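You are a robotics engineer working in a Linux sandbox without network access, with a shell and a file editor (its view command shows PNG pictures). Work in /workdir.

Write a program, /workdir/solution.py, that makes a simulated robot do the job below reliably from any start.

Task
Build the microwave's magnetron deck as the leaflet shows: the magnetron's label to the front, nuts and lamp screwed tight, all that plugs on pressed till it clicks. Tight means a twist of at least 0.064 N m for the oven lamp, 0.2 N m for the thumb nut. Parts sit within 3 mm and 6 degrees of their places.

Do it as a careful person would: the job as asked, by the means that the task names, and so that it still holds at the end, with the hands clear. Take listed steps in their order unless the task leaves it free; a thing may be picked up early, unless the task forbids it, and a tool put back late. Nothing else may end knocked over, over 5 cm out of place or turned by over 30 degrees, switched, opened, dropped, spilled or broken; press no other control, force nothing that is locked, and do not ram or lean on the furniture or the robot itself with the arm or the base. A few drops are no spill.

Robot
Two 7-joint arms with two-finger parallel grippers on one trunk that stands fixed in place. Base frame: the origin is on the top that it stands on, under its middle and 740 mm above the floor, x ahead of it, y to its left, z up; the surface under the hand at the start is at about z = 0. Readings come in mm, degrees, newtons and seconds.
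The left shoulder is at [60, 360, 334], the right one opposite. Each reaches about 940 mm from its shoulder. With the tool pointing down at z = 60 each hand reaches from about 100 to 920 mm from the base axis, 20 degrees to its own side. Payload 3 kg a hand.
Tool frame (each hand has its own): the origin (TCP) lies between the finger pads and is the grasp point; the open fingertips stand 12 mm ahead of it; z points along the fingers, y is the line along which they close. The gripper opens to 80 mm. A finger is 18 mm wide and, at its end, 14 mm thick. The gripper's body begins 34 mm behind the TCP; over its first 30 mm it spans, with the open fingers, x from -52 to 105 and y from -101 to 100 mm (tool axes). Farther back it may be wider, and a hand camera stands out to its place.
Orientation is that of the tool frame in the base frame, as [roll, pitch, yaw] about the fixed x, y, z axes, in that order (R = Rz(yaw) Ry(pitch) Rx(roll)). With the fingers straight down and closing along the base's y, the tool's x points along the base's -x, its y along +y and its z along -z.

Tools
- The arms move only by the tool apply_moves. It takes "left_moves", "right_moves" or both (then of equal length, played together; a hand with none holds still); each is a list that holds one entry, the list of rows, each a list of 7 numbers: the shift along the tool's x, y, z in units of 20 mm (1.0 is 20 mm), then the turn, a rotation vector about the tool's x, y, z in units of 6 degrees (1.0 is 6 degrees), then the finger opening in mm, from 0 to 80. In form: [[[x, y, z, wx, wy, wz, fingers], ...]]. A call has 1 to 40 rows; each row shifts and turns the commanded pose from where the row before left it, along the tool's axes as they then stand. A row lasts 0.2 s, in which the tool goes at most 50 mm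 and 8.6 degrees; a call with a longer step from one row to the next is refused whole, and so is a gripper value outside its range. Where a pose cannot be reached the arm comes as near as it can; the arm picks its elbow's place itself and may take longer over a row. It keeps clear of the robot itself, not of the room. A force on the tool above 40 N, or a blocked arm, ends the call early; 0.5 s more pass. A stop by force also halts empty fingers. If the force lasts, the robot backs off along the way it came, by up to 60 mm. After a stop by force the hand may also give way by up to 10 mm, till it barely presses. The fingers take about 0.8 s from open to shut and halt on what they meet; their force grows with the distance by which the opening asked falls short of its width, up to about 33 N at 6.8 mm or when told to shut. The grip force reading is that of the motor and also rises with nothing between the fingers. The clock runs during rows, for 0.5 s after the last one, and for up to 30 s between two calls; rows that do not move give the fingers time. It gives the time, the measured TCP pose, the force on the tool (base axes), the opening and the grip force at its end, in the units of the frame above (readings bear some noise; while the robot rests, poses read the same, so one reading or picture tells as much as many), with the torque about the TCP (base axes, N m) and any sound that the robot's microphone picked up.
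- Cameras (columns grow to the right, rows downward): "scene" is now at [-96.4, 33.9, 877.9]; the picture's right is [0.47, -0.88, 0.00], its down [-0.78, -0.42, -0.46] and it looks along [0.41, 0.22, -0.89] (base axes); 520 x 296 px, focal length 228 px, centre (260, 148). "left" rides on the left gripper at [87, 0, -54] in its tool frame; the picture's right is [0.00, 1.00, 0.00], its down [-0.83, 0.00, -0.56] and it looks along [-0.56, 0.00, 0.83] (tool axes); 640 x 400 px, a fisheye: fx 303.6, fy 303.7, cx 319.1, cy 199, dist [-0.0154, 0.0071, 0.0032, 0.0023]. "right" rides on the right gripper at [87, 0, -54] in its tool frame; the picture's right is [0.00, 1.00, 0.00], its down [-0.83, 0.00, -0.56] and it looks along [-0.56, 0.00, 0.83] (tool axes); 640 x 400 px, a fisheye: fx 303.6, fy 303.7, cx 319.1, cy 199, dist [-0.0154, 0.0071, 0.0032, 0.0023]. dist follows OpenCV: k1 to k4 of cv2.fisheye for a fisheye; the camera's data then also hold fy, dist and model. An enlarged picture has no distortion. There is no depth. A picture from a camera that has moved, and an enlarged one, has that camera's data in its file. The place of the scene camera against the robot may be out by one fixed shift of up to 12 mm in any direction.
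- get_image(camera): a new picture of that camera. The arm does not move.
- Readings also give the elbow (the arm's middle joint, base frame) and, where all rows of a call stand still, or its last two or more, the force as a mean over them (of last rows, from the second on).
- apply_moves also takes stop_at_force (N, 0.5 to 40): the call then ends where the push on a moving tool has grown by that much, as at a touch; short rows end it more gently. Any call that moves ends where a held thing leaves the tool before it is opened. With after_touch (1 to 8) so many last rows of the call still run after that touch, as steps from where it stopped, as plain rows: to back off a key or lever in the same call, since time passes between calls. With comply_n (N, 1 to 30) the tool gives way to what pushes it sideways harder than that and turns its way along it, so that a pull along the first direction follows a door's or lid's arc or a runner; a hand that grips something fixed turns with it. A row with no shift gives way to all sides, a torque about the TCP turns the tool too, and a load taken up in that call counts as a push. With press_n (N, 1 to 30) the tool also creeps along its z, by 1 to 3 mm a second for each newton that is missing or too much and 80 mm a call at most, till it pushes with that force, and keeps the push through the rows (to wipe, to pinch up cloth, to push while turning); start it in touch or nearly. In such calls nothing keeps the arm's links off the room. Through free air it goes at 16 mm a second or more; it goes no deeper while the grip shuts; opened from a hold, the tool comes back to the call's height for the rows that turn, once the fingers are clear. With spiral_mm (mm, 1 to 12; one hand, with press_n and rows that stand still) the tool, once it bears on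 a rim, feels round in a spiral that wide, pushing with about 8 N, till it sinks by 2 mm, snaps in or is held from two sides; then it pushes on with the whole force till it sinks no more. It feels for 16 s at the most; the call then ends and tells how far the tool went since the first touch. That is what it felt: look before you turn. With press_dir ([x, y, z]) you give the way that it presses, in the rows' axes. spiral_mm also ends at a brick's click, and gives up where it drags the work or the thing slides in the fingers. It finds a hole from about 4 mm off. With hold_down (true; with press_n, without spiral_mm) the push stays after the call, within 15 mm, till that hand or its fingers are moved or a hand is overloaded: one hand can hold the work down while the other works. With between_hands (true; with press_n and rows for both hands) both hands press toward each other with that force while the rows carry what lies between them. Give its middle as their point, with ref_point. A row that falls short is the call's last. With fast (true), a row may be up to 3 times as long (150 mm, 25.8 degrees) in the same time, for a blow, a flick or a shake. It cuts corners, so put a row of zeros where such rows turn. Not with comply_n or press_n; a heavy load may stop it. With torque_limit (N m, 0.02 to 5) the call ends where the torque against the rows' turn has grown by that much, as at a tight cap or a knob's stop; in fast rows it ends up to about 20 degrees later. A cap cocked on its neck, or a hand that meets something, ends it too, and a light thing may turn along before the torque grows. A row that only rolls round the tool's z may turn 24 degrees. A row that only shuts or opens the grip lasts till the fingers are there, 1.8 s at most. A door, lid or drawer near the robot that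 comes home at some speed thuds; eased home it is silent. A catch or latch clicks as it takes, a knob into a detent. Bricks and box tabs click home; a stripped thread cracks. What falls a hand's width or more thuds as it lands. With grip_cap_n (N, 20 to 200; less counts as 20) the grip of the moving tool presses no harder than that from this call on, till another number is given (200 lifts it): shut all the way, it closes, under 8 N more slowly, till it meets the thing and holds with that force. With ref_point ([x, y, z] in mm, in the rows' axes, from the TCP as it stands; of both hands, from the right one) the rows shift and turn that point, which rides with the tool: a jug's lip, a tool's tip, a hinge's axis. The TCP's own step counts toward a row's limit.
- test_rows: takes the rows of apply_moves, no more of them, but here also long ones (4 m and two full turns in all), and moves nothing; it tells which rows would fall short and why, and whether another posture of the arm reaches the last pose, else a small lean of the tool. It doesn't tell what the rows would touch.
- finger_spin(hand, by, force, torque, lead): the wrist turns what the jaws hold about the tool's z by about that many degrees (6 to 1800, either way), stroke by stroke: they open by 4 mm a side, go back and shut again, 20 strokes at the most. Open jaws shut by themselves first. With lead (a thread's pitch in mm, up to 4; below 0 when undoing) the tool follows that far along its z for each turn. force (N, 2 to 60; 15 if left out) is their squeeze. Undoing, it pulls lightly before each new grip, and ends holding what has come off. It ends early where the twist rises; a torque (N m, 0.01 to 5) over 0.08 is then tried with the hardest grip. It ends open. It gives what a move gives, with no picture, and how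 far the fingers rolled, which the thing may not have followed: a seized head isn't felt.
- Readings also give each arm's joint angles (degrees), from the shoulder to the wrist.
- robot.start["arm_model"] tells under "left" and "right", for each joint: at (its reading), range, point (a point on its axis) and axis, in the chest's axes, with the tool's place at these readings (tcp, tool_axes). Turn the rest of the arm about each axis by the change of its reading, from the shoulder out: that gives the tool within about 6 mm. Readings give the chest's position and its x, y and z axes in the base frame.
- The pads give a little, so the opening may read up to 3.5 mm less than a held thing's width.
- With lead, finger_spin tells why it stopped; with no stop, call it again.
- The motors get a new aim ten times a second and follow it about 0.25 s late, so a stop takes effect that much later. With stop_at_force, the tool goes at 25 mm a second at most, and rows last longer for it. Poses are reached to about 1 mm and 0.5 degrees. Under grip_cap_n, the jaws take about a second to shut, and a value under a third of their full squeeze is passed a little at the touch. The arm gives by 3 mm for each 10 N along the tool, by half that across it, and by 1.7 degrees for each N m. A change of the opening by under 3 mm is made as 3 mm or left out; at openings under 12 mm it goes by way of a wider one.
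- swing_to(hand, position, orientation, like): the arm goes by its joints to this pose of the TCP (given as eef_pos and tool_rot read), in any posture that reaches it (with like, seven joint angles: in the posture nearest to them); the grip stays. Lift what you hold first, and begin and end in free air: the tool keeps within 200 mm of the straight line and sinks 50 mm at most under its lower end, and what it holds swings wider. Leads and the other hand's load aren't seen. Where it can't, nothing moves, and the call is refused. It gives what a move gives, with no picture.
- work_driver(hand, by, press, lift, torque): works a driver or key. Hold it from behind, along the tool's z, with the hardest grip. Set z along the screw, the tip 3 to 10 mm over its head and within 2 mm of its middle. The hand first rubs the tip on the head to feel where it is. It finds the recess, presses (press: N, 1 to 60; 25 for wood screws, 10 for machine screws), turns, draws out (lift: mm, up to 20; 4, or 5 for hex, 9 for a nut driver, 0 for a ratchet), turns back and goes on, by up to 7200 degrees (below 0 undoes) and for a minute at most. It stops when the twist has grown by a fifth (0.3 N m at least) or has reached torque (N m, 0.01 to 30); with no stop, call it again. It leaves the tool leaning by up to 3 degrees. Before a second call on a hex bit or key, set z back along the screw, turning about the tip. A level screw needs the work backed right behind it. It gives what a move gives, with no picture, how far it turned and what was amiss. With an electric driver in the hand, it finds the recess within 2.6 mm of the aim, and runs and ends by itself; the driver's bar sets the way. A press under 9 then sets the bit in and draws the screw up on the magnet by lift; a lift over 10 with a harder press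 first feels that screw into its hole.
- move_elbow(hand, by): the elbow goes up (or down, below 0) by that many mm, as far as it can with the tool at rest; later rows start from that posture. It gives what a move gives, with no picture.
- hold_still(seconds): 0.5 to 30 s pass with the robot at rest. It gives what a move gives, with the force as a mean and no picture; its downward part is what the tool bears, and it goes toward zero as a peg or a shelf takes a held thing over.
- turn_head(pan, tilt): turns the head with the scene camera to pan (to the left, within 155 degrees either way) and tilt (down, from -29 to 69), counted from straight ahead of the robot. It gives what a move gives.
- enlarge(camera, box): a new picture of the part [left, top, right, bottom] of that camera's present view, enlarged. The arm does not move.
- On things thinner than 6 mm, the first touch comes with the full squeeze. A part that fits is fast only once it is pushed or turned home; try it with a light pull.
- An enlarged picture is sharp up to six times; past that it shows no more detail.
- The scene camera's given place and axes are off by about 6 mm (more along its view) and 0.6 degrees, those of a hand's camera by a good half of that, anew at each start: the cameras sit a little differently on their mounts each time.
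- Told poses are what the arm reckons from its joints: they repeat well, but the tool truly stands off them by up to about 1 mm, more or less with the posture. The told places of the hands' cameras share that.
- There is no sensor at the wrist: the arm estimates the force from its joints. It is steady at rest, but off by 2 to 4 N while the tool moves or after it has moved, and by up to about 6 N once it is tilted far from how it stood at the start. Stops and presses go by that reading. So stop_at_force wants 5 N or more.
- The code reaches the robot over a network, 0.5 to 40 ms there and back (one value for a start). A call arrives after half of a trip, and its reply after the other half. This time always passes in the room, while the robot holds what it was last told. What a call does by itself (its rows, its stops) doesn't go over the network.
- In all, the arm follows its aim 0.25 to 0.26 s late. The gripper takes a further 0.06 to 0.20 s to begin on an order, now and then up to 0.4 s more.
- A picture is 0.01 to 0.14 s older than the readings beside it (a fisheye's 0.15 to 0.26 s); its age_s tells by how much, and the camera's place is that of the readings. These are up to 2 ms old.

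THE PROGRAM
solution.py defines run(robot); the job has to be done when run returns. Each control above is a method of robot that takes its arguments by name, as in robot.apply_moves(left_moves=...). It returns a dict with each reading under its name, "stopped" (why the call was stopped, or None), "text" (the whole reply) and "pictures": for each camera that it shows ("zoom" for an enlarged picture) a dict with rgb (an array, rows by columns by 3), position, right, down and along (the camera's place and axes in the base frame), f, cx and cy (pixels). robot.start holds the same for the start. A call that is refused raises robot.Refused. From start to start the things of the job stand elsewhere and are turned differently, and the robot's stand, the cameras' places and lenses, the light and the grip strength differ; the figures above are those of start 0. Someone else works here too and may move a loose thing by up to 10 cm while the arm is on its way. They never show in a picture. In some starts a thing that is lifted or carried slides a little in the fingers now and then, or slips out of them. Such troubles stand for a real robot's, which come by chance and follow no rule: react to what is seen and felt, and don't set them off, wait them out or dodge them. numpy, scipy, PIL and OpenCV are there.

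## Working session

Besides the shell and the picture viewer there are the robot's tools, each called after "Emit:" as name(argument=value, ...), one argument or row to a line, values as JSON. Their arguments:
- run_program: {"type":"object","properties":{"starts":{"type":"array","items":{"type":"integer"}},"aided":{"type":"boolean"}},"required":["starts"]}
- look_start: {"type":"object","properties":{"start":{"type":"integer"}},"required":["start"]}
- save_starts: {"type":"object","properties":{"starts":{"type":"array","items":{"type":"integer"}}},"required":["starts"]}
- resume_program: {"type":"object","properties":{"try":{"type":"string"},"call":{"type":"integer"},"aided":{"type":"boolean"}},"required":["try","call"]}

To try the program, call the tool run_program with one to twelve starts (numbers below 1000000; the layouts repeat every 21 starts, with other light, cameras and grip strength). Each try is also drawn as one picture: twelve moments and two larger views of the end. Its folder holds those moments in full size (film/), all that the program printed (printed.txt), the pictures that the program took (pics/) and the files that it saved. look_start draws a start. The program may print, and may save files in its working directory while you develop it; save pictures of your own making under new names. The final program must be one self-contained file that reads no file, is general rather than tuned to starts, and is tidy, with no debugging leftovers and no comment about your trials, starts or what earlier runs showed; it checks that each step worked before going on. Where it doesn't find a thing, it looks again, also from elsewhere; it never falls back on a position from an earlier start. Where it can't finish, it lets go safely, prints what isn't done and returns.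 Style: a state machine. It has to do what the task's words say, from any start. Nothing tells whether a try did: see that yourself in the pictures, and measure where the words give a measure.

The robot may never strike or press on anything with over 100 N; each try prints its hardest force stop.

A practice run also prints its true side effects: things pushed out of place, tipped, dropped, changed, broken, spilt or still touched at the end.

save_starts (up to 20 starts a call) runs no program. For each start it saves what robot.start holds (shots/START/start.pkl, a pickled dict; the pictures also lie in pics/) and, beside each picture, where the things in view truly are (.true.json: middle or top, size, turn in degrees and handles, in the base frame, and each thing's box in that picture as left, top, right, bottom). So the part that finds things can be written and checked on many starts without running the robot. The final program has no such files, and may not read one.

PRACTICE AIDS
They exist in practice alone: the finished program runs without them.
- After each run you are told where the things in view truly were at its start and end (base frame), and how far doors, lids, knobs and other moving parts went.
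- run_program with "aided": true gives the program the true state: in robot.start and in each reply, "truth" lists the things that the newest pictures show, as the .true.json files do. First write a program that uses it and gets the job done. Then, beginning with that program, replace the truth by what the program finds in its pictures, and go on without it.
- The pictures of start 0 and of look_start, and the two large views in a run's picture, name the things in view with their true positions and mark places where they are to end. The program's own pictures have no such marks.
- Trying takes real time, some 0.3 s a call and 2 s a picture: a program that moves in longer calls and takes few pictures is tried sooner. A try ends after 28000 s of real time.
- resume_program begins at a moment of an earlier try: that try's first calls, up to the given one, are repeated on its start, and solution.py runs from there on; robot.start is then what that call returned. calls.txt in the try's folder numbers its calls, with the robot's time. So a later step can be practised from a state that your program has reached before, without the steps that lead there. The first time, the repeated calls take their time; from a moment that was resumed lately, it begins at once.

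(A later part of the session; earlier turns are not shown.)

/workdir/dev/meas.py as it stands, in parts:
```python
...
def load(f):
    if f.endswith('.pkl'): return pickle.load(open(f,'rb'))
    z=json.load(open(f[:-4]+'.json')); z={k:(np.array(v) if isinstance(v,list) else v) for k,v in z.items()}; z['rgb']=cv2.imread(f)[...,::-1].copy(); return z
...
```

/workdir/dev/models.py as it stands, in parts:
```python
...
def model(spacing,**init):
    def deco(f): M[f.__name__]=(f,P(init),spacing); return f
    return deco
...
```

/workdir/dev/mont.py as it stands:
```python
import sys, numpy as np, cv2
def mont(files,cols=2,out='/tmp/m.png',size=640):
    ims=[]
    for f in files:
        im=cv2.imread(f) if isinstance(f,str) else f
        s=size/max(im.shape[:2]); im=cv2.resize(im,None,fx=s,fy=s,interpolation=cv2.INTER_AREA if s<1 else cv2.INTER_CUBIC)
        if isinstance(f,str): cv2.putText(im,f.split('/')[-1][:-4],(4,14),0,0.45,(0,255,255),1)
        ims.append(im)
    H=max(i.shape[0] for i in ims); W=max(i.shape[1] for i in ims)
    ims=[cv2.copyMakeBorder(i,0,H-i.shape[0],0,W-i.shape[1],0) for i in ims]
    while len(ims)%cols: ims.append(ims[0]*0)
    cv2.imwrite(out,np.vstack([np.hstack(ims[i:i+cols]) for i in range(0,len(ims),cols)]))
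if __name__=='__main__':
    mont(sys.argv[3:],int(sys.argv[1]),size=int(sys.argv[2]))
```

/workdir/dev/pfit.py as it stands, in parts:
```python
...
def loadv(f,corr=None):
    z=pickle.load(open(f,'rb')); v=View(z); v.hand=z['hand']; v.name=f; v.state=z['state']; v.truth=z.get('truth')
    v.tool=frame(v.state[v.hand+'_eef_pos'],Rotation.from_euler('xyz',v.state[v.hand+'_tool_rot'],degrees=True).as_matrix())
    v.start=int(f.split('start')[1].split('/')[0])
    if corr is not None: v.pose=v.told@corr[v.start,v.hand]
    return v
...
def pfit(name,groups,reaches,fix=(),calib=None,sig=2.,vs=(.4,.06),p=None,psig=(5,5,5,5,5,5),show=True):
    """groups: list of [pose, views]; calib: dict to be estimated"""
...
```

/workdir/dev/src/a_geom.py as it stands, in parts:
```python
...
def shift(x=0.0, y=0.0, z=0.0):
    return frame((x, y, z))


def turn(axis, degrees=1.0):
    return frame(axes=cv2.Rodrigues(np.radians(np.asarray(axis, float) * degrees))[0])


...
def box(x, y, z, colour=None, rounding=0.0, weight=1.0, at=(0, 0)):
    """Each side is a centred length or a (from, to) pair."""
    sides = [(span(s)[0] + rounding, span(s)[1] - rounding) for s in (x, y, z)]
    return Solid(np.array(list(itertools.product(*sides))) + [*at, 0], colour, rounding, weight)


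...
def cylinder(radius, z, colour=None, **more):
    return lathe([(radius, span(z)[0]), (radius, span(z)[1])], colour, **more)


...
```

View /tmp/m.png

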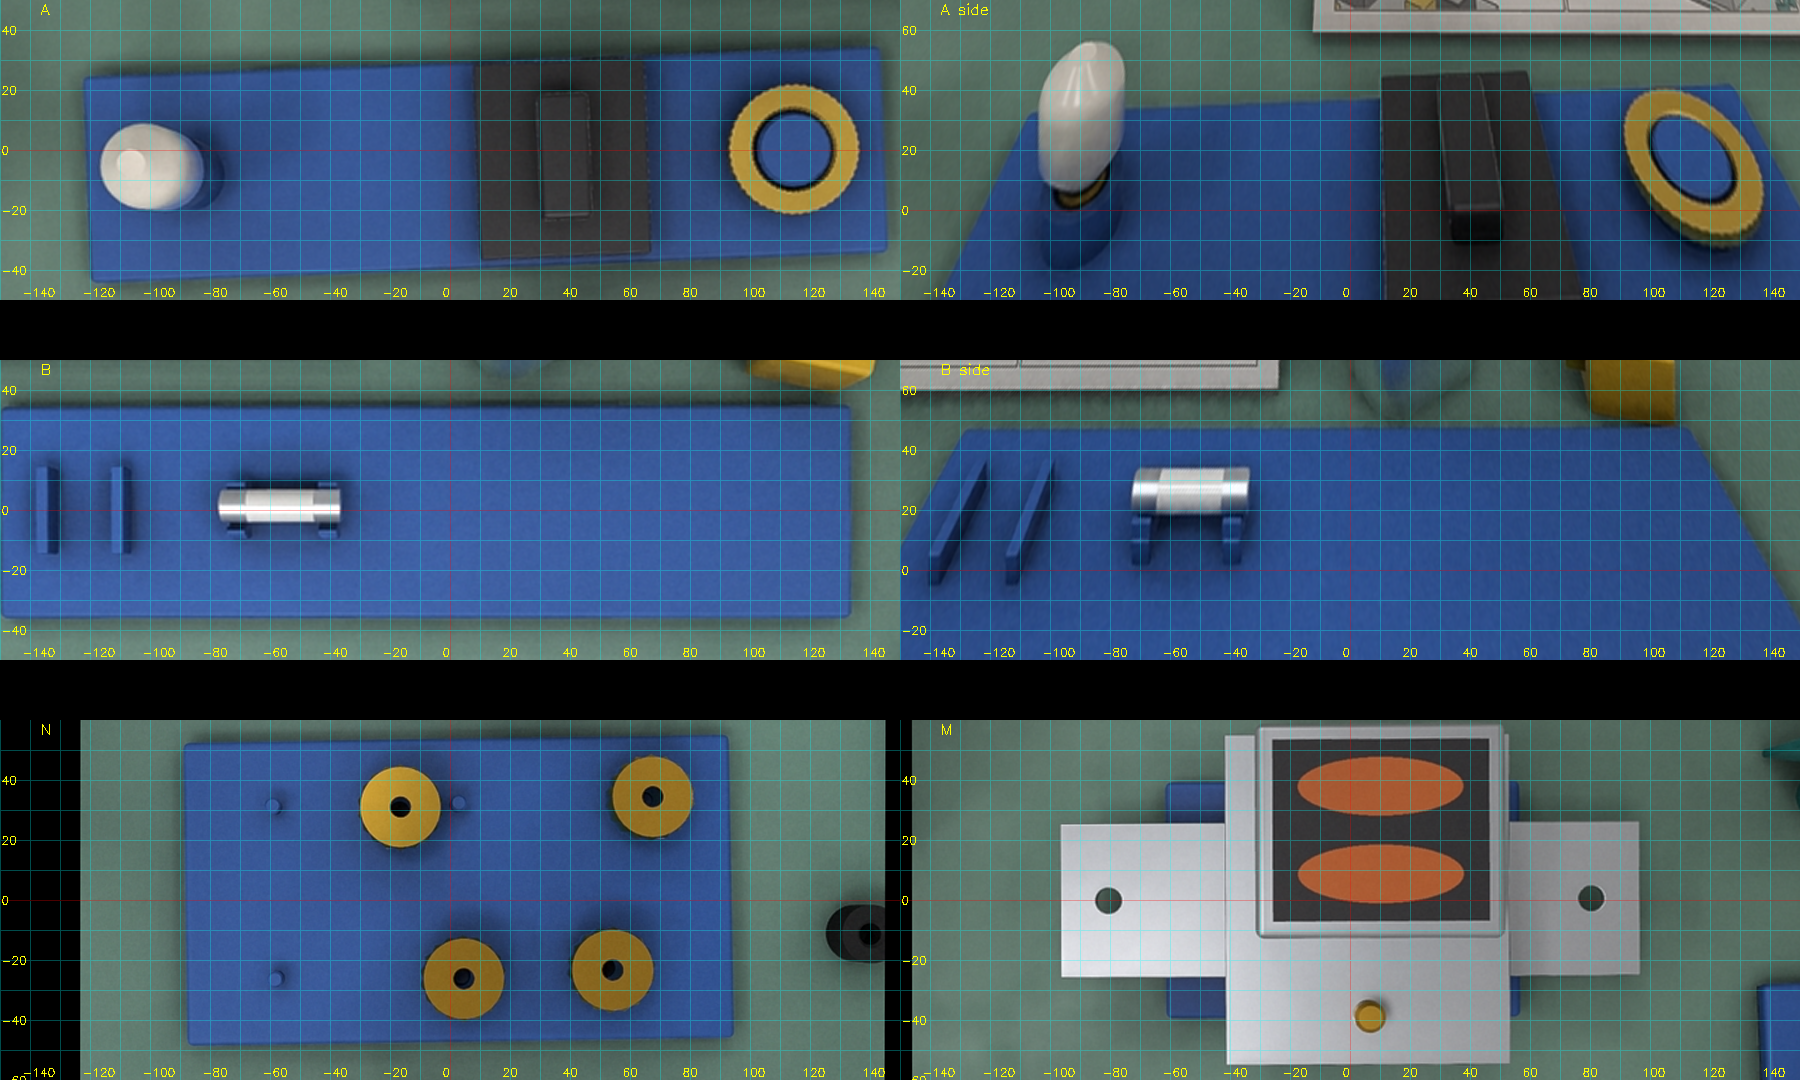

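```bash
cd /workdir/dev; cat >> models.py <<'E'
@model(3,L=270,W=70,z=8,cx=-100,cr=10.5,cz=22,px=100,pr=12,pz=22,gr=20.85)
def trayA(p): return [box(p.L,p.W,(0,p.z),'blue',1),cylinder(p.cr,(p.z,p.cz),'blue',at=(p.cx,0)),cylinder(p.pr,(p.z,p.pz),'blue',at=(p.px,0)),cylinder(p.gr,(17,21),at=(p.px,0))]
@model(2,L=280,W=70,z=8,rx=-110,rd=12,rw=4,rl=28,rz=17,fx=-45,fd=14.5,fw=6,fl=18,fz=20)
def trayB(p): return [box(p.L,p.W,(0,p.z),'blue',1)]+[box(p.rw,p.rl,(p.z,p.rz),'blue',.5,at=(p.rx+k*p.rd,0)) for k in(-1,1)]+[box(p.fw,p.fl,(p.z,p.fz),'blue',.5,at=(p.fx+k*p.fd,0)) for k in(-1,1)]
@model(1.5,L=180,W=100,z=8,px=60,py=28,pr=2.3,pz=15)
def trayN(p): return [box(p.L,p.W,(0,p.z),'blue',1)]+[cylinder(p.pr,(p.z,p.pz),'blue',at=(i*p.px,k*p.py)) for i,k in((-1,-1),(-1,1),(0,1))]
E
cat > /tmp/f.py <<'E'
import sys; sys.path.insert(0,'/workdir/dev')
from pfit import *
R='/workdir/runs/009_start8/'
V=lambda n:[loadv(f) for f in sorted(glob.glob(R+n+'_*.pkl'))]
ims=[]
for name,n,T in(('trayA','A',shift(468,130,0)@turn(Z,-88)),('trayB','B',shift(479,-277,0)@turn(Z,-90)),('trayN','N',shift(292,-440,0)@turn(Z,1))):
    q,i=pfit(name,[[T,V(n)]],[-10,-6,-3,3,2,1.5,1],calib={},psig=(5,5,.1,.1,.1,3),fix=('z',),sig=3); ims+=i[:2]
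mont(ims,3,size=600)
E
python3 /tmp/f.py; python3 - <<'E'
import pickle
d=pickle.load(open('/workdir/dev/parts.pkl','rb'))
for k,v in d.items():
    v=v[0] if isinstance(v,(tuple,list)) else v
    print(k,{a:round(float(b),2) for a,b in v.items()})
E
```

```text
trayA L=268.12? W=68.51? cx=-98.95? cr=11.75 cz=22.10? px=99.97? pr=11.63 pz=21.21? gr=20.72
  pose [ 4.6780e+02  1.2736e+02 -1.0000e-02] [ 1.000e-02 -4.000e-02 -8.803e+01] n 4
  view rms [0.09 0.08 0.17 0.02 0.01 0.02] agree [0.43 0.48 0.6  0.6 ]
  calib (8, 'left') [ 0.2   1.97 -2.12  0.11  0.11  0.21] [0.82 0.71 2.02 0.12 0.14 0.25]
trayB L=281.91? W=69.18? rx=-110.92? rd=12.15 rw=4.05 rl=27.87? rz=18.29? fx=-45.22? fd=14.69 fw=5.95? fl=17.61? fz=20.78?
  pose [ 4.7919e+02 -2.7954e+02  2.0000e-02] [ 3.000e-02 -6.000e-02 -9.039e+01] n 4
  view rms [0.15 0.15 0.49 0.02 0.02 0.01] agree [0.6  0.47 0.67 0.66]
  calib (8, 'right') [-4.27  1.24  1.79  0.12  0.19  0.37] [0.81 0.65 2.14 0.1  0.13 0.23]
trayN L=181.97? W=100.57? px=61.01? py=28.58? pr=1.95 pz=12.98?
  pose [ 2.9741e+02 -4.4489e+02  1.0000e-02] [-0.05  0.02  0.55] n 3
  view rms [0.42 0.28 0.18 0.03 0.06 0.03] agree [0.62 0.42 0.69]
  calib (8, 'right') [-5.13  4.98  0.69  0.02  0.2   0.32] [1.   0.95 2.48 0.12 0.15 0.19]
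grommet {'r': 9.48, 'h': 11.97, 'i': 3.47}
gasket {'r': 20.85, 'h': 4.02, 'i': 13.8}
nut {'r': 12.52, 'z': 4.93, 'h': 14.91, 'i': 3.26, 'b': 8.01}
cutout {'r': 9.51, 'z': 7.12, 'h': 22.08, 'i': 5.33, 'k': 2.82, 't': 25.08}
relay {'a': 29.77, 'b': 27.21, 'h': 31.92, 'px': 6.98, 'pt': 1.19, 'pw': 5.82, 'pl': 7.94}
boot {'a': 35.93, 'b': 20.03, 'z': 8.93, 'c': 35.76, 'd': 19.82, 'h': 18.57}
fuse {'r': 4.99, 'l': 18.65, 'c': 10.47}
lamp {'r0': 3.99, 'z1': 3.53, 'r1': 6.77, 'z2': 17.97, 'z3': 25.84, 'r': 12.44, 'z4': 44.56, 'r5': 9.75, 'z5': 48.71, 'r6': 4.02, 'h': 54.01}
lid {'a': 55.79, 'b': 63.81, 'z': 10.88, 'c': 16.4, 'd': 39.62, 'h': 22.86}
wheel {'r': 28.01, 'h': 27.95, 'i': 22.37, 'hr': 7.0, 'hz': 14.0, 'hi': 3.2, 't': 1.99}
capacitor {'a': 24.29, 'b': 15.71, 'r': 7.93, 'z': 79.42, 'c': 27.81, 'd': 11.86, 'h': 89.36, 'lw': 24.06, 'l0': 28.0, 'l1': 58.17}
duct {'a': 43.76, 'b': 69.31, 't': 2.52, 'z': 85.71, 'c': 32.1, 'd': 16.21, 'h': 99.72, 'ly': 44.92, 'lr': 8.55, 'lz': 7.89, 'li': 3.53}
motor {'fw': 31.61, 'fl': 163.48, 'ft': 3.73, 'hy': 67.86, 'hr': 4.0, 'bw': 53.56, 'y0': -29.88, 'y1': 11.95, 'z0': 3.9, 'bz': 33.41, 'cr': 8.57, 'cz': 39.81, 'sr': 2.96, 'h': 53.81, 'kx': 18.92, 'kw': 53.91, 'ky': 29.86, 'kz0': 4.06, 'kz': 33.82, 'oy': 29.31, 'oz0': 4.7, 'oz': 32.43}
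magnetron {'fw': 47.67, 'fl': 177.99, 'ft': 2.3, 'hy': 75.38, 'hr': 3.92, 'bw': 85.61, 'bl': 73.84, 'z0': 2.87, 'bz': 53.04, 'x0': -42.72, 'x1': 4.87, 'fb': 55.99, 'h': 83.78, 'px': 29.96, 'pr': 3.84, 'pz': 58.4, 'ox': 9.9, 'oa': 6.87, 'ob': 19.04, 'iw': 41.81, 'il': 49.62, 'ar': 8.0, 'az': -22.0}
```

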